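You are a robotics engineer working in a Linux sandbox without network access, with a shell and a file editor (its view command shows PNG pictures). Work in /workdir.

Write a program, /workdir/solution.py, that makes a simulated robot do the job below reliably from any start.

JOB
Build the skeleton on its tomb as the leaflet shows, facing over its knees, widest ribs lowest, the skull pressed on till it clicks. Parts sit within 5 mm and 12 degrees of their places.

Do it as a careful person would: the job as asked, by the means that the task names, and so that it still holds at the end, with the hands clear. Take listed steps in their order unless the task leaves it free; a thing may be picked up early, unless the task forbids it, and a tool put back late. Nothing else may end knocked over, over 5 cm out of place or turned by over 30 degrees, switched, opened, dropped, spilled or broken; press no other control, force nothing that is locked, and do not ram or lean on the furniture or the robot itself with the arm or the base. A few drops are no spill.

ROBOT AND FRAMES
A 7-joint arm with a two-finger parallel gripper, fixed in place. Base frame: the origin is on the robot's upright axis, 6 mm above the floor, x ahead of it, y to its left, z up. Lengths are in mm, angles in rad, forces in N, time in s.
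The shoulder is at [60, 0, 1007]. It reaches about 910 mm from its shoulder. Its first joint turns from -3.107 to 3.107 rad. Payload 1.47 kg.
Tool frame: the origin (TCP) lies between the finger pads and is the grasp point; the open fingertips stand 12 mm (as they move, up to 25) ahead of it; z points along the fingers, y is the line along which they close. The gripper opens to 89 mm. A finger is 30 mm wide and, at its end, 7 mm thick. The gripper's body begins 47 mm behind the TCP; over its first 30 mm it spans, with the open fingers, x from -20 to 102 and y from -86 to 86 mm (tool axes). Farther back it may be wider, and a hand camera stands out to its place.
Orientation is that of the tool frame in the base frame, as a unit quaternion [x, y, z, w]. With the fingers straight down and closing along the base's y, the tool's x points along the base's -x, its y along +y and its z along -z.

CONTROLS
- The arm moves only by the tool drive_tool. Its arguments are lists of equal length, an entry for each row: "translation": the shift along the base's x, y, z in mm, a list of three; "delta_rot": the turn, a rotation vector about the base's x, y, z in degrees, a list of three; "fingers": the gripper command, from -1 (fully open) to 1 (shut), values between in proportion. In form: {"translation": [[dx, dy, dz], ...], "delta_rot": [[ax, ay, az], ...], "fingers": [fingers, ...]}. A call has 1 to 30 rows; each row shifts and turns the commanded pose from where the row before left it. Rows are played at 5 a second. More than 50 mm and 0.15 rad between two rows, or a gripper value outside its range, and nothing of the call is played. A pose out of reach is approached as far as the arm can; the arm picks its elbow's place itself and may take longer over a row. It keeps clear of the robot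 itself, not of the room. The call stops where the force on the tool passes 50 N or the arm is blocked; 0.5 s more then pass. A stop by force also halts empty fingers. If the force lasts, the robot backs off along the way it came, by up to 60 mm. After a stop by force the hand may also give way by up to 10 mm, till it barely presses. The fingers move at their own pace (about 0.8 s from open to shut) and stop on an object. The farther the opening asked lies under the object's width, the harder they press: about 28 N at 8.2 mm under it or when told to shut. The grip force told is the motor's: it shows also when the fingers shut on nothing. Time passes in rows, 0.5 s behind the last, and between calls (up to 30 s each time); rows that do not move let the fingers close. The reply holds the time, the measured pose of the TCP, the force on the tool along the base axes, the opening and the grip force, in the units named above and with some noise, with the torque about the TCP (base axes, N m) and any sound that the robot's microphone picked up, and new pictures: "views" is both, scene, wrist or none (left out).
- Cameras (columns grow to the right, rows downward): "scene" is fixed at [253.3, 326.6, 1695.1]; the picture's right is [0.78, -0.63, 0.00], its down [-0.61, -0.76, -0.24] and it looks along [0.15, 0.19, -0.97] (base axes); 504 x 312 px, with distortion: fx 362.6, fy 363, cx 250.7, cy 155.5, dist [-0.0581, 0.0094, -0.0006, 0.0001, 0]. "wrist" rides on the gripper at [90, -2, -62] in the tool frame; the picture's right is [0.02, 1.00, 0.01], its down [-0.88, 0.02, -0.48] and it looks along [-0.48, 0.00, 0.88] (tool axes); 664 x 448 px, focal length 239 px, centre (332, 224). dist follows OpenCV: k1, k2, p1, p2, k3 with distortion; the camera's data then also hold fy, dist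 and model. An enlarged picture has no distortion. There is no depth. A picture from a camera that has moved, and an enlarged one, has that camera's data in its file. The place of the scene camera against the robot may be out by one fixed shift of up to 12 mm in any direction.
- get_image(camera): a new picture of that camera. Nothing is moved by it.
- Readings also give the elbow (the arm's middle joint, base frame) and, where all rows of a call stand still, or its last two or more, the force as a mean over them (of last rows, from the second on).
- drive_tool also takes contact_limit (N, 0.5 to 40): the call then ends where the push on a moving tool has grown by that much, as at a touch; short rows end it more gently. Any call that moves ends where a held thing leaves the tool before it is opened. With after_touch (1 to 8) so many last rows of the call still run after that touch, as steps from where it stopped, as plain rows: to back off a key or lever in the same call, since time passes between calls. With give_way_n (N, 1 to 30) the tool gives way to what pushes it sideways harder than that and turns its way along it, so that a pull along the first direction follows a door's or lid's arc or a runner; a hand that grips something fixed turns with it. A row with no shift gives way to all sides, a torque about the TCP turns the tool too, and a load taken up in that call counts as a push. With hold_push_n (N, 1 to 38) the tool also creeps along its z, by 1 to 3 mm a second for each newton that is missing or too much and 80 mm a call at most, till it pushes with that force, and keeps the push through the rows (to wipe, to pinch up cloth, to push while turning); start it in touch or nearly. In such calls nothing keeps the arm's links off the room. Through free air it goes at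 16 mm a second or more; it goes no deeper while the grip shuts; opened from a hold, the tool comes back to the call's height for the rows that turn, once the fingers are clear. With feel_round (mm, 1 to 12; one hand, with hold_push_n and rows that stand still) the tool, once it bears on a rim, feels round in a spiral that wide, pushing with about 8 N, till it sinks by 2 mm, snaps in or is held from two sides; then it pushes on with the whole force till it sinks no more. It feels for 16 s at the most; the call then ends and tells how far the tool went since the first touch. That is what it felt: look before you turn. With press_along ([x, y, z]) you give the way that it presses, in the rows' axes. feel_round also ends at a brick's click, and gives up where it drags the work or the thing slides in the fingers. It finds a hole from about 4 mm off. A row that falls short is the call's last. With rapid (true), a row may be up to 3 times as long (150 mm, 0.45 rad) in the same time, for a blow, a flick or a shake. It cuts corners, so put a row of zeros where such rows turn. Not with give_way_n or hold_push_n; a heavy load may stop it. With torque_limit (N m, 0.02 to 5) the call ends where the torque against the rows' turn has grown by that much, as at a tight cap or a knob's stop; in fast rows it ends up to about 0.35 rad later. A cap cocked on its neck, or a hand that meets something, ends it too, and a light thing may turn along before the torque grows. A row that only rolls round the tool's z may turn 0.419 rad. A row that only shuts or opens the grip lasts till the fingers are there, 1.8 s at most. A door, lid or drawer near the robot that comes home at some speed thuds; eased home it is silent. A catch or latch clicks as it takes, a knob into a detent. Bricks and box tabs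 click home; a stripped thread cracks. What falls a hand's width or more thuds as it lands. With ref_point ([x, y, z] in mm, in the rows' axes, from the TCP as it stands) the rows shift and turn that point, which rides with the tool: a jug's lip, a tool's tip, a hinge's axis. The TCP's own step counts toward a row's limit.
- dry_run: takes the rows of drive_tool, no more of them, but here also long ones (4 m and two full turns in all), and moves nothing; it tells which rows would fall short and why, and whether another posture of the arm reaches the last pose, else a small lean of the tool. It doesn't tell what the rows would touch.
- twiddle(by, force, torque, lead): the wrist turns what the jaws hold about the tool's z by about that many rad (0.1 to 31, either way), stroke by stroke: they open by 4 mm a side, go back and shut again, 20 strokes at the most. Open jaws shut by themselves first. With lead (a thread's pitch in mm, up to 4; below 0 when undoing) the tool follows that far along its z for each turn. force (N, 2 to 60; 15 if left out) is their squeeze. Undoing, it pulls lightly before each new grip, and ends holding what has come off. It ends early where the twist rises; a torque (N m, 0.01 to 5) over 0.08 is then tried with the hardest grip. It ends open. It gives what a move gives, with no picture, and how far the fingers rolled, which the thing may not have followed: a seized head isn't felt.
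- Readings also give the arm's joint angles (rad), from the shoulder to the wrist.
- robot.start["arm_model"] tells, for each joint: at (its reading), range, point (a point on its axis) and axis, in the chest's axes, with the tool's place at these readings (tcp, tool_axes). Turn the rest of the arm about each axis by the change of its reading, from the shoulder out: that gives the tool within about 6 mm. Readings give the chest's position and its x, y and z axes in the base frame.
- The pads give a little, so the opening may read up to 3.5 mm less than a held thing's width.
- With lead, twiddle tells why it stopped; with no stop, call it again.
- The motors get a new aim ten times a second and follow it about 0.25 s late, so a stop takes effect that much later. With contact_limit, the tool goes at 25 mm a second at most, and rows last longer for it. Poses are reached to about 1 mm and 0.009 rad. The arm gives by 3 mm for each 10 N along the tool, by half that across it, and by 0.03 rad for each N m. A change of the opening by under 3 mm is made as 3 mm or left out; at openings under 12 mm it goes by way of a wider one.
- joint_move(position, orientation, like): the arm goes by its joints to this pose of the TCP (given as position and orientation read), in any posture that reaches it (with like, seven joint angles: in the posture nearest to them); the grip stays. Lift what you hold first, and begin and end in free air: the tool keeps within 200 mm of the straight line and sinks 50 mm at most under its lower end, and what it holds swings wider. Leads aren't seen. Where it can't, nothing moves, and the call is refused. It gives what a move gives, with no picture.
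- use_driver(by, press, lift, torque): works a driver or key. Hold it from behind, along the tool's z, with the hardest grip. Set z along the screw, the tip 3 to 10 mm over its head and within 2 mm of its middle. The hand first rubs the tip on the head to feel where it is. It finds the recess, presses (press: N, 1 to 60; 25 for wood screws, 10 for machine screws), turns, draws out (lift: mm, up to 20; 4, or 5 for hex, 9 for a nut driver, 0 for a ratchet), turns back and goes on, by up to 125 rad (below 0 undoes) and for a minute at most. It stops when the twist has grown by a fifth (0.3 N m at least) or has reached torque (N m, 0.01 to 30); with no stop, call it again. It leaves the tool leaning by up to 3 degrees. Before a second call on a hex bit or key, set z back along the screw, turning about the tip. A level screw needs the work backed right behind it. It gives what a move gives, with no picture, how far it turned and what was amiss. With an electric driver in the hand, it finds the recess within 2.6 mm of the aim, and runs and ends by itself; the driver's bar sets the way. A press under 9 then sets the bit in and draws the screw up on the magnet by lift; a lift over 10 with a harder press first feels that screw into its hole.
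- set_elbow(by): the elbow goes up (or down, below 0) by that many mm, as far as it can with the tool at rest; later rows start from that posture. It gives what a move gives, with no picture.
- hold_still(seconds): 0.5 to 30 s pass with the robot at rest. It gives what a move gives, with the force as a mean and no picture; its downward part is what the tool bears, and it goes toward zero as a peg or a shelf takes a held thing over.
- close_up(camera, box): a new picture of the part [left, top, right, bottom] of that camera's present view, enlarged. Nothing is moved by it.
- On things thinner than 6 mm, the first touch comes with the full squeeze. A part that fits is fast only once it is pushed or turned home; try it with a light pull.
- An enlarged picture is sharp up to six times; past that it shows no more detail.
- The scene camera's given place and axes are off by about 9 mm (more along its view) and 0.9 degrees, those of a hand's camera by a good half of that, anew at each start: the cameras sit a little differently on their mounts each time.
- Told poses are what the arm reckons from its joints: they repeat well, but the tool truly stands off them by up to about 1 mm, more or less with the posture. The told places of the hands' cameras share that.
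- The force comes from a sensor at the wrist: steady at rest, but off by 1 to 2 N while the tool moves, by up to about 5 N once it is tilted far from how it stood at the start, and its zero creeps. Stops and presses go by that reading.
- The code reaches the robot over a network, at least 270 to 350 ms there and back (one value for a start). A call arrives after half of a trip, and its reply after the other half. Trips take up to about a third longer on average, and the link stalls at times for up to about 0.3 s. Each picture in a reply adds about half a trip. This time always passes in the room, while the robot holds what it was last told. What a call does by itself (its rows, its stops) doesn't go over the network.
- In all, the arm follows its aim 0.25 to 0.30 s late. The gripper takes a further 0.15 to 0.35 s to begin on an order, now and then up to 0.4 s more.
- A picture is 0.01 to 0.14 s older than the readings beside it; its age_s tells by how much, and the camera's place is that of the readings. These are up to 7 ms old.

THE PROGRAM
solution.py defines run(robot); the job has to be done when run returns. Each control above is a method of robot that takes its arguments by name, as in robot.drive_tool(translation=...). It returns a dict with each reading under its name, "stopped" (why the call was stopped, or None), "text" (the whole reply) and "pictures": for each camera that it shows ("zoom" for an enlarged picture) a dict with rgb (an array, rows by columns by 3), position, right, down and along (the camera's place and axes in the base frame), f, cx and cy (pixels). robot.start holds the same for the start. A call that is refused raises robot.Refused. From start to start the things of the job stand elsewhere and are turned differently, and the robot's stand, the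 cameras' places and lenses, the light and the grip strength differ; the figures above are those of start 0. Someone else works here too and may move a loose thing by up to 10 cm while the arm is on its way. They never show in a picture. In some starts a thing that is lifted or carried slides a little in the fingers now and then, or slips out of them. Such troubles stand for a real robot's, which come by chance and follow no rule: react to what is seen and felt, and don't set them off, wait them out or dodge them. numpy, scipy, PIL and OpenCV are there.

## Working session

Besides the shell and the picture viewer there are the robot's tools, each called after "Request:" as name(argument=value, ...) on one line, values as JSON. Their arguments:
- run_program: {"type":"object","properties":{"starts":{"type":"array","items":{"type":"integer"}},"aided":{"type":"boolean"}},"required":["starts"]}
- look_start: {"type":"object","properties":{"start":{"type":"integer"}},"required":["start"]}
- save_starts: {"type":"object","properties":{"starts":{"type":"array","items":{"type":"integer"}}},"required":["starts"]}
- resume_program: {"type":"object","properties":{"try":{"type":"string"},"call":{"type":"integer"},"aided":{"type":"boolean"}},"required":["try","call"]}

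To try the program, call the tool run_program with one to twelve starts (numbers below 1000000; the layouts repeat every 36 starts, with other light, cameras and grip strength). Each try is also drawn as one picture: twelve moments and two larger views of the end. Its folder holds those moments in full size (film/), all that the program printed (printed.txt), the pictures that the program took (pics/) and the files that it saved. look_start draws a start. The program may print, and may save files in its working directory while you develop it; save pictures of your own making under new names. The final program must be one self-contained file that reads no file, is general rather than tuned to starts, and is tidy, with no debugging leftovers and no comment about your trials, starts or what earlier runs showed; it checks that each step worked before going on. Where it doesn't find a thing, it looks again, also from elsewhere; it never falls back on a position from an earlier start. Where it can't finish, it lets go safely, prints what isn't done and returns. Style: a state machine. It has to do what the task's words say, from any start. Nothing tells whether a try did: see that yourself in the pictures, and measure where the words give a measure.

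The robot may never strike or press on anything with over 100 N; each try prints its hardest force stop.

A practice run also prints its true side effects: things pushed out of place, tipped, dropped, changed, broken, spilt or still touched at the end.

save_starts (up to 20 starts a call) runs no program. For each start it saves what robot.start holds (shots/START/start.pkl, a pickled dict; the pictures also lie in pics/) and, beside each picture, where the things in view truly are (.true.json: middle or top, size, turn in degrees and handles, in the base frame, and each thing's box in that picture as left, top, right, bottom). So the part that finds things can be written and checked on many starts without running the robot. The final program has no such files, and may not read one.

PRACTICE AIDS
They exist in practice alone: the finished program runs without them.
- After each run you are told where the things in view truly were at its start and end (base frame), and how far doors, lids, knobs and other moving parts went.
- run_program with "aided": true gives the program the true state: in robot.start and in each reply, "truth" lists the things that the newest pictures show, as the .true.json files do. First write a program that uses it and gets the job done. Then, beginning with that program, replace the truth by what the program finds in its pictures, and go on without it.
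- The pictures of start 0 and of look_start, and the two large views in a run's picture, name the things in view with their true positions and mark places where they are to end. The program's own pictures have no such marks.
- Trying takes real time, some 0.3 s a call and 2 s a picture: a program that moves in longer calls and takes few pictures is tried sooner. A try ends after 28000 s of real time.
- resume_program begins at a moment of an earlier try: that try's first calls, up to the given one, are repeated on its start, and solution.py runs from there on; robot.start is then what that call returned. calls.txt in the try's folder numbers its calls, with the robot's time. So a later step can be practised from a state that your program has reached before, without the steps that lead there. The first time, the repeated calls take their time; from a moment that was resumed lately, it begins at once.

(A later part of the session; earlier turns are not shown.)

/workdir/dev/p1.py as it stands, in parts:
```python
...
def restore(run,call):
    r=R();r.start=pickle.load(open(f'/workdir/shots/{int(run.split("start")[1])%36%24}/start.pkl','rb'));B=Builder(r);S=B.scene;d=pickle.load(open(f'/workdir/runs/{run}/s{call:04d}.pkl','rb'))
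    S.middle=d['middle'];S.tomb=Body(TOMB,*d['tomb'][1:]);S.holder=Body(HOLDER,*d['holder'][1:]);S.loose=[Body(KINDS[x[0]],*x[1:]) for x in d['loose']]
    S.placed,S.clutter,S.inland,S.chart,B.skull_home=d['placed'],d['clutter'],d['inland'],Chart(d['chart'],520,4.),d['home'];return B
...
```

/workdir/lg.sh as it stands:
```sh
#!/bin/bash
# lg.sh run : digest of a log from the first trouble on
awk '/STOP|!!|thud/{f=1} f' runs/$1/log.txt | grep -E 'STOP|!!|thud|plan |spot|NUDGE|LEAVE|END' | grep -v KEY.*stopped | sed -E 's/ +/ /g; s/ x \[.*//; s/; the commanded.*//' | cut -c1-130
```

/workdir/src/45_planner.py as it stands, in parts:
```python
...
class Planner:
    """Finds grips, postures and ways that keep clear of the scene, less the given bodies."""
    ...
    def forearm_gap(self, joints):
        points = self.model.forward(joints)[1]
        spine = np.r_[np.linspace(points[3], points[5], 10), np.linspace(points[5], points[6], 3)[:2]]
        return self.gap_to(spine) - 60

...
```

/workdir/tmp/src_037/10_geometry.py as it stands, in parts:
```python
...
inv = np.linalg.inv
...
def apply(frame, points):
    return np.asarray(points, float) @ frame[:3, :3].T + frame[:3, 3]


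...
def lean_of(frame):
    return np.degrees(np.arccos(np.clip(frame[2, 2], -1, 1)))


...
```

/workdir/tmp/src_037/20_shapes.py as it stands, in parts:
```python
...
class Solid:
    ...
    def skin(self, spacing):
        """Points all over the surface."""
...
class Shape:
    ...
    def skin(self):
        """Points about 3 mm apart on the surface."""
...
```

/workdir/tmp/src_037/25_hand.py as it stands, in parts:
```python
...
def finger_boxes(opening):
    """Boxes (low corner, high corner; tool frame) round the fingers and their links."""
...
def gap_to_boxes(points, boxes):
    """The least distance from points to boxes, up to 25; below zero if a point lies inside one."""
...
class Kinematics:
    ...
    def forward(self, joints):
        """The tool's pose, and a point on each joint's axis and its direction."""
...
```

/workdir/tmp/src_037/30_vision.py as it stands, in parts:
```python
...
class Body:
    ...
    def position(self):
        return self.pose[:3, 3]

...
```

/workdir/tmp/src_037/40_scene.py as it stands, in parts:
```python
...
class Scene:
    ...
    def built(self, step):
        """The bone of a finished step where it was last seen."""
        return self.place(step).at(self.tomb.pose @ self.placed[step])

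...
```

```bash
cd /workdir && cat > dev/q3.py <<'E'
from p1 import *
B=restore('039_start81',972);S=B.scene
def report(tool,op):
    P=Planner(B.arm,S);boxes=np.r_[finger_boxes(op),P.body]
    for nm,b in [('tomb',S.tomb),('holder',S.holder)]+[(x.shape.name,x) for x in S.loose]+[(str(s),S.built(s)) for s in S.placed]:
        loc=apply(inv(tool),b.skin());G=[gap_to_boxes(loc,boxes[i:i+1]) for i in range(len(boxes))];i=int(np.argmin(G))
        if G[i]<15: print('  ',nm,round(G[i],1),'box',i)
J=np.array([0.84,0.85,0.02,1.05,0.3,1.8,2.05]);T=B.arm.model.forward(J)[0];T[:3,3]=[356.4,458.8,886.2]
report(T,0);print('forearm',Planner(B.arm,S).forearm_gap(J))
print([(b.shape.name,b.position.round(),round(lean_of(b.pose))) for b in S.loose])
E
cd dev; python3 q3.py; cd ..; for s in 73 86; do echo == $s; ./lg.sh 039_start$s | awk -v s=$s 's==73&&!/spot/||s==86' | cut -c1-110 | head -42; done
```

```text
   11 6.1 box 4
forearm inf
[('arm', array([308., 427., 743.]), 90)]
== 73
 STOP INJECTED left the tool at [192.6, 574.8, 935.7]
 !! Setback('the bone has slipped out')
 plan leg w 12.1 mid [ 5. 0. 21.9] lean 6/10 sw 0.0/0.0 aside 15 to 0 cost 32.83
 plan leg w 12.1 mid [ 5. 0. 21.9] lean 7/10 sw 0.0/0.0 aside 15 to 0 cost 32.83
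 plan leg w 10.7 mid [-12. 0. 21.5] lean 61/44 sw 0.7/0.0 aside 26 to None cost 13.56
[490s c260] LEAVE step 1
 !! Setback('the leg is no longer as it was')
 plan leg w 12.8 mid [ 0. 0. 20.3] lean 3/3 sw 0.0/0.0 aside 15 to None cost 15.79
[641s c340] LEAVE step 1
 plan leg w 10.7 mid [-12. 0. 21.1] lean 56/49 sw 0.0/0.0 aside 20 to None cost 19.44
 plan leg w 12.8 mid [ 0. 0. 20.1] lean 1/1 sw 0.0/0.0 aside 15 to None cost 15.87
[721s c362] LEAVE step 1
 plan leg w 10.7 mid [-12. 0. 21.4] lean 56/49 sw 0.0/0.0 aside 20 to None cost 19.28
[802s c403] LEAVE step 1
 !! Setback('the leg is no longer as it was')
 plan leg w 10.7 mid [ 5. 0. 19.6] lean 2/2 sw 0.0/0.0 aside 50 to None cost 16.01
[955s c488] LEAVE step 1
 plan leg w 12.8 mid [ 0. 0. 18.3] lean 2/2 sw 0.0/0.0 aside 15 to None cost 15.56
 plan leg w 12.8 mid [ 0. 0. 18.2] lean 2/2 sw 0.0/0.0 aside 15 to None cost 15.51
[1009s c508] LEAVE step 1
 plan leg w 12.8 mid [ 0. 0. 20.2] lean 3/3 sw 0.0/0.0 aside 15 to None cost 15.83
[1056s c528] LEAVE step 1
 plan leg w 12.8 mid [ 0. 0. 17.4] lean 3/3 sw 0.0/0.0 aside 15 to None cost 15.42
[1101s c548] LEAVE step 1
 plan leg w 12.8 mid [ 0. 0. 17.5] lean 3/3 sw 0.0/0.0 aside 15 to None cost 15.43
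[1146s c568] LEAVE step 1
 plan leg w 12.8 mid [ 0. 0. 17.5] lean 3/3 sw 0.0/0.0 aside 15 to None cost 15.48
[1195s c588] LEAVE step 1
 plan leg w 12.8 mid [ 0. 0. 17.6] lean 3/3 sw 0.0/0.0 aside 15 to None cost 15.51
[1243s c608] LEAVE step 1
 plan leg w 12.8 mid [ 0. 0. 17.6] lean 3/3 sw 0.0/0.0 aside 15 to None cost 15.49
[1290s c628] LEAVE step 1
 plan leg w 12.8 mid [ 0. 0. 17.6] lean 3/3 sw 0.0/0.0 aside 15 to None cost 15.49
[1340s c648] LEAVE step 1
 plan leg w 12.8 mid [ 0. 0. 17.6] lean 3/3 sw 0.0/0.0 aside 15 to None cost 15.49
[1389s c668] LEAVE step 1
 plan leg w 12.8 mid [ 0. 0. 17.6] lean 3/3 sw 0.0/0.0 aside 15 to None cost 15.55
[1432s c688] LEAVE step 1
 plan leg w 12.8 mid [ 0. 0. 17.7] lean 3/3 sw 0.0/0.0 aside 15 to None cost 15.54
[1469s c704] LEAVE step 1
 plan leg w 12.8 mid [ 0. 0. 17.7] lean 3/3 sw 0.0/0.0 aside 15 to None cost 15.49
[1518s c724] LEAVE step 1
== 86
 STOP INJECTED left the tool at [218.8, 590.7, 883.4]
 !! Setback('the bone has slipped out')
 spot [ 53.6 539.4 737.3] leg 0.92 [ 44.2 541.2 745.5] yaw 0 lean 91
 plan leg w 10.7 mid [12. 0. 19.7] lean 36/55 sw 0.0/0.0 aside 50 to None cost 8.60
[425s c236] LEAVE step 1
 plan leg w 12.2 mid [-5. 0. 18.] lean 8/5 sw 0.0/0.0 aside 15 to 1 cost 1.45
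 plan pelvis w 59.5 mid [ 0. 0. 12.5] lean 35/35 sw 0.0/0.0 aside 24 to 2 cost 2.85
 plan vertebra w 22.0 mid [ 0. 0. 18.] lean 5/5 sw 0.0/0.0 aside 15 to 3 cost 3.24
 STOP INJECTED left the tool at [400.2, 251.0, 809.6]
 !! Setback('the bone has slipped out')
 spot [413.6 259.4 737.3] vertebra 0.82 [417.5 261. 748.8] yaw -53 lean 90
 plan vertebra w 22.0 mid [ 0. 0. 18.] lean 5/5 sw 0.0/0.0 aside 15 to 3 cost 3.24
[764s c392] NUDGE step 4
 spot [477.6 231.4 737.3] vertebra 0.19 [476. 239.9 747.5] yaw 114 lean 92
 spot [657.6 375.4 737.3] vertebra 0.00 [642.6 336.3 737.3] yaw 70 lean 0
 spot [289.6 479.4 737.3] vertebra 0.00 [293.5 477.3 737.3] yaw 58 lean 0
 spot [353.6 743.4 737.3] vertebra 0.00 [325. 752.5 737.2] yaw 51 lean 0
 spot [ 93.6 807.4 737.3] vertebra 0.00 [113.1 780. 737.3] yaw 82 lean 0
 spot [317.6 699.4 811.9] vertebra 0.00 [349.5 716.3 811.9] yaw 0 lean 0
 spot [365.6 431.4 811.9] vertebra 0.00 [334.3 410.7 812.1] yaw 52 lean 0
 spot [361.6 663.4 811.9] vertebra 0.00 [386.8 701.6 811.9] yaw -5 lean 0
 spot [305.6 419.4 811.9] vertebra 0.00 [281.7 432.9 811.9] yaw 12 lean 0
 spot [365.6 631.4 811.9] vertebra 0.00 [387.5 630.3 811.9] yaw 25 lean 0
 !! Setback('no vertebra is found')
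 spot [113.6 631.4 737.3] vertebra 0.00 [152.6 665.3 737.3] yaw 80 lean 0
 spot [593.6 471.4 737.3] vertebra 0.00 [595.6 462.9 737.2] yaw 85 lean 0
 spot [ 69.6 599.4 737.3] vertebra 0.00 [ 44.6 614.3 737.3] yaw 60 lean 0
 spot [149.6 667.4 737.3] vertebra 0.00 [170.6 631.3 737.3] yaw 35 lean 0
 spot [-98.4 639.4 737.3] vertebra 0.00 [-116.5 619.3 737.3] yaw 25 lean 0
 spot [241.6 571.4 811.9] vertebra 0.00 [228.6 604.3 811.9] yaw 55 lean 0
 spot [357.6 667.4 811.9] vertebra 0.00 [385.5 703.5 811.9] yaw 44 lean 0
 spot [373.6 399.4 811.9] vertebra 0.00 [334.6 410.3 811.9] yaw 60 lean 0
 spot [313.6 455.4 811.9] vertebra 0.00 [297.1 471.6 812. ] yaw -10 lean 0
 spot [369.6 639.4 811.9] vertebra 0.00 [388.5 634.3 811.9] yaw 0 lean 0
 !! Setback('no vertebra is found')
 spot [-66.4 599.4 737.3] vertebra 0.00 [-97.4 601.3 737.3] yaw 50 lean 0
 spot [-34.4 639.4 737.3] vertebra 0.00 [-47.5 603.3 737.3] yaw 30 lean 0
 spot [205.6 607.4 737.3] vertebra 0.00 [204.6 628.3 737.3] yaw 75 lean 0
 spot [485.6 587.4 737.3] vertebra 0.00 [487.6 578. 737.1] yaw 34 lean 0
 spot [557.6 507.4 737.3] vertebra 0.00 [596.2 506.6 737.2] yaw 67 lean 0
 spot [357.6 667.4 811.9] vertebra 0.00 [386.4 704.2 811.8] yaw 47 lean 0
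 spot [317.6 415.4 811.9] vertebra 0.00 [287. 433.6 811.9] yaw 88 lean 0
```

```bash
cd /workdir && ls && wc -l src/*.py && cat mk.sh && cat src/00_about.py src/10_geometry.py src/25_hand.py
```

```text
__pycache__
dev
lg.sh
mk.sh
mont.py
ov.py
pics
runs
shots
show.py
solution.py
src
start0
tmp
     8 src/00_about.py
   116 src/10_geometry.py
   122 src/20_shapes.py
   170 src/22_kit.py
   114 src/25_hand.py
   243 src/30_vision.py
   243 src/35_search.py
   130 src/40_scene.py
   417 src/45_planner.py
   157 src/50_arm.py
   162 src/60_survey.py
   432 src/70_builder.py
  2314 total
#!/bin/bash
# mk.sh [extra files]: build solution.py from src (+ dev extras)
cd /workdir; cat src/*.py "$@" > solution.py; python3 -m py_compile solution.py
"""Builds the skeleton kit on its tomb.

The hand camera finds the tomb, the limb holder and the bones by fitting their shapes to the edges
in its pictures. For each step of the leaflet a grip and a clear way are planned; the bone is seen
again under the hand, in the fingers and in its place. After a setback the table is looked over anew.
The state machine, Builder, is at the end of the file.
"""

import itertools
from collections import Counter
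from dataclasses import dataclass, replace
from enum import Enum, auto
from functools import cached_property
from typing import NamedTuple

import cv2
import numpy as np
from scipy import ndimage
from scipy.optimize import least_squares
from scipy.spatial import ConvexHull, cKDTree
from scipy.spatial.transform import Rotation

UP = np.array([0.0, 0.0, 1.0])
inv = np.linalg.inv
norm = np.linalg.norm


# ---------------------------------------------------------------- geometry
# A pose is a 4 x 4 matrix. Lengths are in mm, angles in degrees unless said otherwise.

def pose(position=(0, 0, 0), rotation=None):
    result = np.eye(4)
    result[:3, 3] = position
    if rotation is not None:
        result[:3, :3] = rotation
    return result


def shift(x=0.0, y=0.0, z=0.0):
    return pose((x, y, z))


def turn(axis, degrees):
    return pose(rotation=Rotation.from_euler(axis, degrees, degrees=True).as_matrix())


def standing(position, yaw):
    return pose(position) @ turn("z", yaw)


def turn_about(point, rotation_vector):
    return pose(point, Rotation.from_rotvec(rotation_vector, degrees=True).as_matrix()) @ pose(-np.asarray(point))


def apply(frame, points):
    return np.asarray(points, float) @ frame[:3, :3].T + frame[:3, 3]


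def yaw_of(frame):
    return bearing_of(frame[:, 0])


def lean_of(frame):
    return np.degrees(np.arccos(np.clip(frame[2, 2], -1, 1)))


def rotation_between(start, end):
    """The rotation vector (base axes, degrees) that takes one pose's axes to another's."""
    return Rotation.from_matrix(end[:3, :3] @ start[:3, :3].T).as_rotvec(degrees=True)


def distance(one, other):
    return norm(one[:3, 3] - other[:3, 3])


def alike(one, other, apart, angle):
    return distance(one, other) < apart and norm(rotation_between(one, other)) < angle


def between(start, end, share):
    """The start pose, shifted by a share of the way to the end pose."""
    return pose(share * (end[:3, 3] - start[:3, 3])) @ start


def worst(costs):
    """The highest of the costs; none is worked out after an endless one."""
    highest = 0.0
    for cost in costs:
        highest = max(highest, cost)
        if highest == np.inf:
            break
    return highest


def flat_tree(points):
    return cKDTree(points[:, :2])


def flat_gap(tree, points):
    """The least distance, seen from above and up to 100, between a tree's points and others."""
    return min(tree.query(points[:, :2], distance_upper_bound=100)[0].min(initial=100), 100)


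def wrap(degrees):
    return (degrees + 180.0) % 360.0 - 180.0


def unit(vectors):
    return vectors / np.maximum(norm(vectors, axis=-1, keepdims=True), 1e-9)


def heading(degrees):
    return np.array([np.cos(np.radians(degrees)), np.sin(np.radians(degrees)), 0.0])


def bearing_of(vector):
    return np.degrees(np.arctan2(vector[1], vector[0]))


def circle(count):
    angles = np.arange(count) * 2 * np.pi / count
    return np.c_[np.cos(angles), np.sin(angles)]


# ---------------------------------------------------------------- the gripper and the arm

def tip_reach(opening):
    """How far the fingertips stand ahead of the TCP; they swing on 55 mm links."""
    return np.sqrt(55.0 ** 2 - (opening / 2 - 9.0) ** 2) - 30.0


def finger_boxes(opening):
    """Boxes (low corner, high corner; tool frame) round the fingers and their links."""
    half, tip = opening / 2, tip_reach(opening)
    boxes = [((-15.5, half, tip - 41), (15.5, half + 7, tip)),
             ((-9, half + 7, tip - 48), (9, half + 14, tip - 8)),
             ((-16, half + 4, tip - 56), (16, half + 22, tip - 39)),
             ((-16, half + 4, tip - 68), (16, half + 33, tip - 50)),
             ((-16, min(half + 6, 14 + half / 3), -95), (16, max(half + 45, 60), tip - 62))]
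    boxes += [((a[0], -b[1], a[2]), (b[0], -a[1], b[2])) for a, b in boxes]
    return np.array(boxes, float)


def body_boxes(lens):
    """Boxes round the gripper's body, the wrist, and the camera whose lens is at the given place."""
    x, y, z = lens
    return np.array([((-26, -42, -75), (26, 42, -47)), ((-32, -52, -105), (32, 52, -70)),
                     ((-38, -52, -155), (38, 52, -105)), ((-46, -46, -300), (46, 46, -150)),
                     ((-58, -17, -122), (-30, 17, -82)),
                     ((x - 18, y - 14, z - 42), (x + 18, y + 14, z - 3)),
                     ((55, min(y, 0) - 7, z - 56), (x, max(y, 0) + 7, z - 22)),
                     ((30, min(y, 0) - 7, -135), (60, max(y, 0) + 7, -98))], float)


def gap_to_boxes(points, boxes):
    """The least distance from points to boxes, up to 25; below zero if a point lies inside one."""
    low, high = boxes[:, 0].min(0) - 25, boxes[:, 1].max(0) + 25
    for axis in (1, 0, 2):
        points = points[(points[:, axis] > low[axis]) & (points[:, axis] < high[axis])]
    if not len(points):
        return 25.0
    middle, half = boxes.mean(1).astype(np.float32), np.ptp(boxes, axis=1).astype(np.float32) / 2
    beyond = np.abs(points.T.astype(np.float32)[:, None] - middle.T[..., None]) - half.T[..., None]
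    deepest = beyond.max(0).min()
    return float(deepest if deepest < 0 else min(25.0, np.sqrt((np.maximum(beyond, 0) ** 2).sum(0).min())))


def lowest_corner(tool, boxes):
    return tool[2, 3] + (boxes * tool[2, :3]).min(1).sum(1).min()


class Kinematics:
    """The arm's joints, from the model that the robot tells at the start."""

    def __init__(self, start):
        model = start["arm_model"]
        chest = pose(start["chest position"], np.array(start["chest axes"]).T)
        self.zero = np.array(model["at"])
        self.low, self.high = np.array(model["range"]).T
        self.points = apply(chest, model["point"])
        self.axes = unit(np.array(model["axis"]) @ chest[:3, :3].T)
        self.crosses = np.array([np.cross(np.eye(3), axis) for axis in self.axes])
        self.tool = chest @ pose(model["tcp"], Rotation.from_matrix(np.array(model["tool_axes"]).T).as_matrix())
        self.shoulder = self.points[1]

    def bearing(self, point):
        return bearing_of(point - self.shoulder)

    def reach(self, points):
        return norm((points - self.shoulder)[..., :2], axis=-1)

    def forward(self, joints):
        """The tool's pose, and a point on each joint's axis and its direction."""
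        angles = (joints - self.zero)[:, None, None]
        turns = np.eye(3) + np.sin(angles) * self.crosses + (1 - np.cos(angles)) * (self.crosses @ self.crosses)
        rotation, offset, points, axes = np.eye(3), np.zeros(3), [], []
        for point, axis, joint in zip(self.points, self.axes, turns):
            points.append(rotation @ point + offset)
            axes.append(rotation @ axis)
            rotation = rotation @ joint
            offset = points[-1] - rotation @ point
        return pose(offset, rotation) @ self.tool, np.array(points), np.array(axes)

    def follow(self, tool, joints):
        """The joint angles for a pose that are near the given ones and have the same third, or None."""
        joints, free = np.array(joints), [0, 1, 3, 4, 5, 6]
        joints[3] = max(joints[3], 0.7)
        for _ in range(25):
            now, points, axes = self.forward(joints)
            error = np.r_[(tool[:3, 3] - now[:3, 3]) / 300, np.radians(rotation_between(now, tool))]
            if np.abs(error).max() < 1e-3:
                return joints if joints[3] > 0.55 else None
            slopes = np.c_[np.cross(axes, now[:3, 3] - points) / 300, axes][free]
            step = np.linalg.solve(slopes @ slopes.T + 1e-3 * np.eye(6), slopes @ error)
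            joints[free] += step * min(1.0, 0.5 / np.abs(step).max())
        return None

    def solve(self, tool, swivel=0.0, leeway=0.08):
        """The joint angles for a pose with the third joint at swivel (rad), or None. They keep a leeway (rad)
        to the ends of their ranges, the elbow bent, and the hand off the robot's stand."""
        wrist = apply(tool, (0, 0, -247))
        bearing, (x, y, z) = self.bearing(wrist), (self.shoulder - wrist) @ tool[:3, :3]
        if np.hypot(np.hypot(x, y) - 76, z) > 647 or self.reach(wrist) < 190 or self.reach(tool[:3, 3]) < 240:
            return None
        roll = wrap(bearing - np.degrees(np.arctan2(tool[0, 1], -tool[1, 1])))
        joints = self.follow(tool, (np.radians(bearing) - 0.6 * swivel, 0.3 + 0.6 * abs(swivel), swivel,
                                    1.5, -0.8 * swivel, 1.3, np.radians(roll)))
        if joints is None or max(abs(joints[0]), np.radians(abs(bearing))) > 1.85 or joints[3] < 0.62:
            return None
        joints[6] = np.radians(wrap(np.degrees(joints[6])))
        return joints if min((joints - self.low).min(), (self.high - joints).min()) > leeway else None


def hand_pose(position, camera_side, tilt=0.0):
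    """The tool pointing down, its camera toward a heading and then raised by a tilt."""
    return standing(position, camera_side) @ turn("y", -tilt) @ turn("x", 180)
```

```bash
cd /workdir && cat src/45_planner.py
```

```text
# ---------------------------------------------------------------- planning

HOVER = 55.0        # the hand waits this far from a grip
AIM_HEIGHT = 12.0   # a bone is lined up this far over the post or socket
PLAY = 11.0         # the fingers open this much wider than a bone
LOOKOUT = 390.0     # the camera's height over the table when it looks round
EASY_REACH = 665.0  # the post must not be farther from the shoulder
STEEPEST = 62.0     # the most that the hand leans
DOWN = turn("x", 180)


@dataclass(eq=False)
class Grip:
    """The tool's pose in a bone's frame, the width between the pads and the middle of the
    hold in the tool's frame."""
    tool: np.ndarray
    width: float
    middle: np.ndarray
    cost: float

    @property
    def opening(self):
        return min(self.width + PLAY, Arm.WIDEST)


@dataclass(eq=False)
class Goal:
    """Where a bone is to go, for a step of the leaflet or for the meantime. It slides so far down the post
    or into a socket."""
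    pose: np.ndarray
    step: int = None
    slide: float = 0.0
    cost: float = 0.0

    @property
    def retreat(self):
        return max(self.slide + AIM_HEIGHT, HOVER)


@dataclass
class Plan:
    bone: Body
    grip: Grip
    goal: Goal
    pick_swivel: float
    place_swivel: float
    aside: float
    cost: float


def cheapest(options):
    return min(filter(None, options), key=lambda option: option.cost, default=None)


def raised(tool, height):
    return shift(z=height) @ tool


def drawn_back(tool, length):
    return tool @ shift(z=-length)


def lifted_off(tool):
    return [drawn_back(raised(tool, 5), share * HOVER) for share in (0, 0.25, 0.5, 1)]


def aiming(tool, goal, aside):
    """The tool over its place, and so far aside that the camera sees past the bone."""
    return pose((goal.slide + AIM_HEIGHT) * UP - aside * unit(tool[:3, 0] * (1, 1, 0))) @ tool


def grips(bone, table):
    """The ways to take a bone from above as it lies, with the fingertips as deep as its seat and the table let them."""
    skin, upward = bone.shape.skin() * bone.scale, bone.pose[2, :3]
    for (point, line, cost, most), side, angle in itertools.product(bone.shape.holds, (1, -1), range(0, 360, 5)):
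        across = side * unit(np.array(line, float))
        if abs(across @ upward) < 0.14:
            across = unit(across - (across @ upward) * upward)
        sideways = unit(np.cross(UP if abs(across[2]) < 0.9 else Y, across))
        axes = np.c_[sideways, across, np.cross(sideways, across)]
        held = pose(np.array(point) * bone.scale, axes) @ turn("y", angle)
        lying = shift(z=-table) @ bone.pose @ held
        if lean_of(lying @ DOWN) > STEEPEST or abs(lying[2, 1]) > 0.45:
            continue
        x, y, z = apply(inv(held), skin).T
        on_line = max(np.ptp(y[np.hypot(x, z) < 4.0]), THINNEST * bone.scale)
        floors = np.array([lying[2], held[2] if lean_of(held @ DOWN) <= STEEPEST and point[2] > 0 else lying[2]])
        unseen = 3 * (1 - held[:3, :3] @ unit(np.array([0.76, 0, -0.65])) @ bone.shape.best_seen_from)
        for along in (0, -5, 5, -9, 9) + (-12, 12) * bone.shape.pegged:
            room = floors[:, 3] - along * floors[:, 0] - np.abs(floors[:, :2]) @ (15.5, (on_line + PLAY) / 2 + 8)
            deepest = min(most, ((room - 1.3) / -floors[:, 2]).min())
            for depth in np.arange(deepest, 1.8 if bone.shape.pegged else 3.0, -3.0):
                covered = y[(np.abs(x + along) < 15.5) & (z < depth + 0.5) & (z > depth - 41)]
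                width = max(np.ptp(covered), THINNEST * bone.scale)
                if width < min(on_line + 2.5, Arm.WIDEST - 4):
                    middle = np.array([along, 0, tip_reach(width) - depth])
                    yield Grip(held @ shift(y=(covered.min() + covered.max()) / 2) @ pose(-middle), width, middle,
                               cost + unseen + 4 / (15.5 - abs(along)) + 6 / depth)


def tipped(limb, angles):
    """A limb's attitude when it is tipped by each of the angles from one side toward the other."""
    return [limb.pose @ turn("y" if limb.shape is LEG else "x", angle) for angle in angles]


def better_attitudes(bone):
    """The attitudes to put a bone down in: a limb on its side, another bone as it lies or more upright."""
    if bone.shape.pegged:
        flat = "xy".index(bone.shape.tumbles_about)
        return [attitude for attitude in tipped(bone, (0, 90, -90)) if abs(attitude[2, flat]) > 0.95] or [bone.pose]
    axis = unit(np.cross(bone.pose[:3, 2], UP)) if lean_of(bone.pose) < 160 else bone.pose[:3, 0]
    return [turn_about(bone.position, angle * axis) @ bone.pose
            for angle in np.unique(np.minimum((0, 56, 90, 120), round(lean_of(bone.pose))))]


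class Planner:
    """Finds grips, postures and ways that keep clear of the scene, less the given bodies."""

    def __init__(self, arm, scene, *without, reserved=np.zeros((0, 3))):
        self.model, self.scene, self.mount = arm.model, scene, arm.mount
        self.body = body_boxes(arm.mount[:3, 3])
        self.known = np.r_[scene.points(*without, clutter=False), reserved]
        self.everything = cKDTree(np.r_[self.known, scene.clutter])

    def gaps(self, points, tool, opening):
        """How far the pads, and how far the rest of the hand, are from the points and the table."""
        local, fingers = apply(inv(tool), points), finger_boxes(opening)
        pads, links, body = (min(gap_to_boxes(local, boxes), lowest_corner(tool, boxes) - self.scene.table)
                             for boxes in (fingers[::5], np.delete(fingers, (0, 5), 0), self.body))
        return pads, min(links, body - 2.5)

    def gap_to(self, points):
        """How far the points are from everything."""
        return self.everything.query(points, distance_upper_bound=100)[0].min()

    def tightness(self, tool, opening):
        """What it costs to have the hand at a pose: endless if it touches something known."""
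        pads, rest = self.gaps(self.known, tool, opening)
        if min(pads, rest) < 1.1:
            return np.inf
        rough = self.gaps(self.scene.clutter, tool, opening)[1]
        return 0.12 * max(8 - rest, 0) + 0.3 * max(8 - rough, 0)

    def forearm_gap(self, joints):
        points = self.model.forward(joints)[1]
        spine = np.r_[np.linspace(points[3], points[5], 10), np.linspace(points[5], points[6], 3)[:2]]
        return self.gap_to(spine) - 60

    def posture(self, *tools):
        """The cost of passing through the poses and the least swivel of the elbow for it. A wrist
        that is about straight is the last resort."""
        for bend, swivel in itertools.product((0.42, -1.2), (0.0, 0.7, -0.7, 1.1, -1.1, 1.35, -1.35, 1.5, -1.5)):
            rolls = []
            for tool in tools:
                joints = self.model.solve(tool, swivel, 0.3)
                if joints is None or joints[5] < bend or self.forearm_gap(joints) < 10:
                    break
                rolls.append(joints[6])
            if len(rolls) == len(tools) and np.ptp(rolls) < 1.0:
                return 0.8 * abs(swivel) + 3 * (bend < 0), swivel
        return np.inf, None

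    def taking(self, bone, grip):
        """The cost of a pick, and the swivel for it."""
        tool = bone.pose @ grip.tool
        hover = drawn_back(tool, HOVER)
        cost = worst(self.tightness(between(tool, hover, share), grip.opening) for share in (0, 0.25, 0.5, 1))
        if cost == np.inf or self.gaps(bone.skin(), tool, grip.width)[1] < 1:
            return np.inf, None
        if any(min(self.gaps(bone.skin(), between(tool, hover, share), grip.opening)) < 1 for share in (0.2, 0.4, 0.7)):
            return np.inf, None
        strain, swivel = self.posture(tool, hover)
        return cost + strain, swivel

    def placing(self, bone, grip, goal):
        """The cost of putting a bone at a goal, the swivel for it and how far aside to aim from."""
        tool = goal.pose @ grip.tool
        tools = [raised(tool, height) for height in np.arange(0, goal.slide + AIM_HEIGHT + 12, 12)]
        tools += [drawn_back(tool, share * goal.retreat) for share in (0.3, 1.0)]
        cost = worst(self.tightness(passed, grip.opening - 4) for passed in tools)
        eye, skin = apply(grip.tool, self.mount[:3, 3]), bone.shape.skin() * bone.scale
        shadow = eye + (skin - eye) * (skin[:, 2].min() - AIM_HEIGHT - eye[2]) / np.minimum(skin[:, 2:] - eye[2], -1)
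        for aside in (np.clip((shadow @ unit(eye * (1, 1, 0))).max() + 14, 15, 50), 0.0) if cost < np.inf else ():
            aim = aiming(tool, goal, aside)
            load = apply(aim @ inv(grip.tool), skin[::3])
            if self.tightness(aim, grip.width) < np.inf and (not aside or self.gap_to(load) > 6):
                strain, swivel = self.posture(tool, aim, tools[-1])
                if strain < np.inf:
                    blind = bone.shape.pegged and self.hidden(goal.pose[:3, 3], apply(aim, self.mount[:3, 3]), 4)
                    return cost + strain + (aside == 0) + 3 * blind, swivel, aside
        return np.inf, None, None

    def plan(self, bone, goals, failed=()):
        """The best way to take a bone to one of the goals, unlike the failed grips if possible, or None."""
        options, table = [], self.scene.table
        for grip in grips(bone, table):
            cost = grip.cost + lean_of(bone.pose @ grip.tool @ DOWN) ** 2 / 4000
            cost += 2 * sum(norm(rotation_between(grip.tool, other.tool)) < 15 for other in failed)
            fingers = finger_boxes(grip.opening - 4)
            for goal in goals:
                tool = goal.pose @ grip.tool
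                if lean_of(tool @ DOWN) <= STEEPEST and lowest_corner(tool, fingers) > table:
                    care = 15 if bone.shape is VERTEBRA and goal.slide else 1  # it rolls unless it falls flat
                    options.append((cost + goal.cost + care * lean_of(tool @ DOWN) ** 2 / 4000, grip, goal))
        best, picks, rivals = None, {}, 0
        for cost, grip, goal in sorted(options, key=lambda option: option[0]):
            if best and (cost > best.cost - 0.2 or rivals > 400):
                break
            if grip not in picks:
                picks[grip] = self.taking(bone, grip)
            cost += picks[grip][0]
            if cost < (best.cost if best else np.inf):
                rivals += best is not None
                more, swivel, aside = self.placing(bone, grip, goal)
                if cost + more < (best.cost if best else np.inf):
                    best = Plan(bone, grip, goal, picks[grip][1], swivel, aside, cost + more)
        return best

    def free_goals(self, bone, attitudes, heights=(0,)):
        """Goals on clear parts of the table in easy reach, for a bone in any of the attitudes."""
        scene, chart = self.scene, self.scene.chart
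        free = np.minimum(chart.distances(np.r_[self.everything.data, scene.leg_room()]), scene.inland + 10)
        merit = np.minimum(free, 100) - 0.15 * np.abs(self.model.reach(chart.grid) - 500)
        merit -= 0.03 * norm(chart.grid - bone.middle, axis=2)
        goals = []
        for rank in range(2):
            spot = chart.peak(merit)
            merit[norm(chart.grid - spot, axis=2) < 60] = -np.inf
            for attitude, yaw, height in itertools.product(attitudes, range(-135, 181, 45), heights):
                goals.append(Goal(resting(bone, turn("z", yaw) @ attitude, spot + height * UP),
                                  cost=lean_of(attitude) / 10 + rank + abs(yaw) / 300 + height / 4))
        return goals

    def holder_goals(self, bone):
        """Goals for a limb in those sockets of the holder where it has room."""
        holder, skin = self.scene.holder, bone.shape.skin()
        places = [holder.pose @ standing(mouth * bone.scale, yaw)
                  for mouth in HOLDER_SOCKETS for yaw in range(0, 360, 90)]
        above_peg = skin[(skin[:, 2] > 3) | (norm(skin, axis=1) > 20)] * bone.scale
        return [Goal(place, slide=PEG_LENGTH * bone.scale) for place in places
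                if bone.shape.pegged and self.gap_to(apply(raised(place, 3), above_peg)) > 4]

    def plan_aside(self, bone, final_goals, failed):
        """A plan to put a bone on the table or a limb into the holder, if possible so that it can go on
        from there. Failing that, a limb is laid on its other side."""
        holder_goals, plans = self.holder_goals(bone), []
        goals = holder_goals + self.free_goals(bone, better_attitudes(bone), (0,) if bone.shape.pegged else (0, 5, 13))
        while len(plans) < 12 and (plan := self.plan(bone, goals, failed)):
            righted = lean_of(plan.goal.pose) < lean_of(bone.pose) - 20 and not bone.shape.pegged
            if righted or self.plan(bone.at(plan.goal.pose), final_goals + ([] if plan.goal.slide else holder_goals)):
                return plan
            plans.append(plan)
            goals.remove(plan.goal)
        for angle in (120, 105) if bone.shape.pegged else ():
            if plan := self.plan(bone, self.free_goals(bone, tipped(bone, (angle, -angle))), failed):
                return plan
        return cheapest(plan for plan in plans if not plan.goal.slide)

    def tomb_move(self):
        """The least move that brings the tomb in easy reach with room for its legs: the tool at
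        the post before and after."""
        scene, tomb = self.scene, self.scene.tomb
        post = tomb.point(POST)
        farthest = max(EASY_REACH - 10, self.model.reach(post) - 38)
        foot = tomb.skin()[TOMB.skin()[:, 2] < 1]
        bulk = np.vstack([foot] + [scene.built(step).skin() for step in scene.placed])[::2]
        room, all_things, fixed = scene.leg_room()[::3], flat_tree(self.everything.data), flat_tree(scene.fixtures())
        margin = min(6, flat_gap(all_things, bulk))
        moves = itertools.product(range(-90, 91, 10), range(-90, 91, 10), range(-81, 82, 9))
        for x, y, yaw in sorted(moves, key=lambda move: (np.hypot(*move[:2]) / 45) ** 4 + (move[2] / 30) ** 4):
            way = np.array([x, y, 0])
            motions = [standing(post + share * way, share * yaw) @ pose(-post) for share in (1, 0.7, 0.4)]
            if (self.model.reach(post + way) > farthest or flat_gap(fixed, apply(motions[0], room)) < 12
                    or scene.edge_distance(apply(motions[0], bulk)).min() < 5
                    or any(flat_gap(all_things, apply(motion, bulk)) < margin for motion in motions)):
                continue
            for side in (0, 180, 90, 270):
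                tool = hand_pose(post - 20 * UP, yaw_of(tomb.pose) + side)
                tools = (tool, motions[0] @ tool, raised(tool, HOVER), raised(motions[0] @ tool, HOVER))
                if self.posture(*tools)[0] == 0 and worst(self.tightness(passed, 30) for passed in tools) < 0.5:
                    return tools[:2]
        return None

    def way_out(self):
        """A chart of how hard it is to bring a bone from each cell into the open and in easy reach."""
        scene, chart = self.scene, self.scene.chart
        things = self.everything.data
        free = np.minimum.reduce([chart.distances(things[things[:, 2] > scene.table + 25]),
                                  2.5 * chart.distances(things) + 8, scene.inland])
        effort = 3 * np.maximum(90 - free, 0) + 0.6 * np.maximum(np.abs(self.model.reach(chart.grid) - 500) - 50, 0)
        toll = chart.grain * (0.2 + (20 / np.maximum(free, 4)) ** 2)
        for rank in (1, 2) * 50:
            neighbours = ndimage.minimum_filter(effort, footprint=ndimage.generate_binary_structure(2, rank))
            effort = np.minimum(effort, neighbours + toll)
        return effort

    def touches(self, bone, on_top, dice):
        """Poses of the shut fingers on top of a bone or low behind it, and the ways in which they can move it."""
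        skin, ways = bone.skin(), np.c_[circle(24), np.zeros(24)]
        around = flat_tree(skin).query_ball_point(skin[:, :2], 5)
        tops = skin[[point[2] > skin[near, 2].max() - 0.5 for point, near in zip(skin, around)]]
        for _ in range(4000):
            tilt, roll = dice.choice((0, 0, 20, -20, 40, -40, 60, -60), 2)
            attitude, way = hand_pose((0, 0, 0), dice.uniform(0, 360), tilt) @ turn("x", roll), dice.choice(ways)
            slope, behind = attitude[2, :2], skin[np.argmin(skin @ way)]
            lowest = np.where(np.abs(slope) > 0.01, -np.sign(slope), dice.uniform(-0.7, 0.7, 2)) * (14, 6)
            point = dice.choice(tops) if on_top else np.r_[(behind - 18 * way)[:2], skin[:, 2].min() + 4]
            tool = pose(point) @ attitude @ pose(-np.r_[lowest, tip_reach(0)])
            if (lean_of(tool @ DOWN) <= STEEPEST and self.can_stroke(tool)
                    and all(min(self.gaps(skin, passed, 0)) > 1 for passed in lifted_off(tool))):
                yield tool, ways if on_top else [way]

    def can_stroke(self, *tools):
        """Whether the shut fingers can pass through the poses and be lifted off the last."""
        return (worst(self.tightness(passed, 0) for passed in [tools[-1]] + lifted_off(tools[-1])) < 1
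                and self.posture(*tools, lifted_off(tools[0])[-1])[0] < np.inf)

    def nudge(self, bone, on_top, dice):
        """A stroke of the shut fingers that drags or pushes a bone into the open: its first and last pose."""
        effort, skin, strokes = self.way_out(), bone.skin()[::5], []
        for start, ways in itertools.islice(self.touches(bone, on_top, dice), 30 if on_top else 200):
            for way in ways:
                moves = np.arange(0, 121, 6)[:, None] * way
                efforts = [pick(effort, self.scene.chart.cells(skin + move)).mean() for move in moves]
                for count, move in enumerate(moves, 0 if on_top else -2):
                    end = pose(move) @ start
                    if (count > 0 and efforts[count] > min(efforts[:count]) + 5) or self.tightness(end, 0) >= 1:
                        break
                    if count > 1:
                        strokes.append((efforts[count] + count + lean_of(start @ DOWN) / 5, start, end))
        strokes.sort(key=lambda stroke: stroke[0])
        return next((stroke[1:] for stroke in strokes if self.can_stroke(*stroke[1:])), None)

    def clearance(self, tool, opening, load):
        """How far the hand and its load (points in the tool's frame) are from everything."""
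        gap = min(self.gaps(self.everything.data, tool, opening))
        if len(load):
            points = apply(tool, load)
            gap = min(gap, self.everything.query(points, distance_upper_bound=30)[0].min(),
                      points[:, 2].min() - self.scene.table)
        return gap

    def ramp(self, tool, other, solve, level, opening, load):
        """A way from a pose to a level: up and perhaps somewhat off it or, with a load, toward the other
        pose and then down. Gives its poses, the joints at the last of them and how clear it is."""
        rise, outward = level - tool[2, 3], heading(self.model.bearing(tool[:3, 3]))
        ways = [[tool, pose(max(rise, 0) * UP + length * outward) @ tool]
                for length in (0, -40, 40, -80, 100, -140, -200)]
        if len(load) and rise < -30:
            sides = [pose(length * heading(bearing_of((other - tool)[:3, 3]) + off)) @ tool
                     for length in (60, 100, 140) for off in (0, 35, -35)]
            ways = [[tool, side, raised(side, rise)] for side in sides
                    if min(self.clearance(raised(side, share * rise), opening, load) for share in (1, 0.7, 0.4)) > 15]
        for way in ways:
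            joints = [solve(corner) for corner in way[1:]]
            if all(angles is not None for angles in joints):
                passed = [between(one, next_one, share) for one, next_one in zip(way, way[1:])
                          for share in np.linspace(0, 1, int(distance(one, next_one) / 15) + 2)[1:]]
                return way, joints[-1], min(self.clearance(place, opening, load) for place in passed)
        return None

    def across(self, start, end, steps, straight):
        """The poses at the steps of the joints, with the TCP on a straight line if that is asked for and in reach."""
        tools = [start] + [self.model.forward(step)[0] for step in steps[1:-1]] + [end]
        line = [pose(point, tool[:3, :3]) for point, tool in zip(np.linspace(start, end, len(steps))[:, :3, 3], tools)]
        return line if straight and all(self.model.follow(*pair) is not None for pair in zip(line, steps)) else tools

    def route(self, start, joints, end, swivel, opening, load):
        """The lowest clear way from pose to pose, so that a bone has not far to fall. Gives the poses
        up to the level, those across with their joints, and those from the level on."""
        best, floor = None, min(start[2, 3], end[2, 3])
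        lowest = floor if len(load) else max(floor, self.scene.table + 150)
        for level in np.arange(lowest, max(lowest, self.scene.table + 420) + 1, 25):
            up = self.ramp(start, end, lambda tool: self.model.follow(tool, joints), level, opening, load)
            down = self.ramp(end, start, lambda tool: self.model.solve(tool, swivel), level, opening, load)
            if up and down:
                count = int((np.abs(down[1] - up[1]) * (30, 30, 15, 20, 12, 15, 8)).max()) + 2
                steps = np.linspace(up[1], down[1], count)
                tools = self.across(up[0][-1], down[0][-1], steps, len(load) > 0)
                gap = min(up[2] + 14, down[2] + 14, *(self.forearm_gap(step) + 5 for step in steps),
                          *(self.clearance(tool, opening, load) for tool in tools))
                if best is None or gap > best[0]:
                    best = gap, up[0], tools, steps, down[0][::-1]
                if gap > 15:
                    break
        if best is None:
            raise Setback("the arm has no way there")
        return best[1:]

    def hidden(self, point, eye, radius):
        """Whether something stands between the eye and a thing of that radius at a point."""
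        sight = point + unit(eye - point) * np.arange(2.3 * radius, min(norm(eye - point), 300), radius / 2.5)[:, None]
        return self.everything.query(sight, distance_upper_bound=radius)[0].min() < radius

    def in_view(self, point, tool):
        x, y, z = apply(inv(tool @ self.mount), point)
        return abs(x) < 0.9 * z and -0.65 * z < y < 0.2 * z

    def lookout(self, point, eyes):
        """A high pose from which the camera sees a point, from another side than the given eyes did, or None."""
        sides = [UP] + [unit(heading(angle) + slope * UP) for slope in (2.2, 1.15) for angle in range(0, 360, 30)]

        def cost(side):
            alike = sum(np.exp(6 * (side @ unit(eye - point) - 1)) for eye in eyes)
            return 2 * alike - side[2] + 1.5 * sum(self.hidden(point, point + LOOKOUT * side, size) for size in (8, 25))

        for side in sorted(sides, key=cost):
            eye = point + side * (self.scene.table + LOOKOUT - point[2]) / side[2]
            for twist, tilt in itertools.product((0, 70, -70, 125, -125), (30, 10, 50)):
                tool = hand_pose((0, 0, 0), self.model.bearing(eye) + twist, tilt)
                tool[:3, 3] = eye - apply(tool, self.mount[:3, 3])
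                if (self.in_view(point, tool) and self.clearance(tool, Arm.WIDEST, ()) > 20
                        and self.model.solve(tool, leeway=0.3) is not None):
                    return tool
        return None
```

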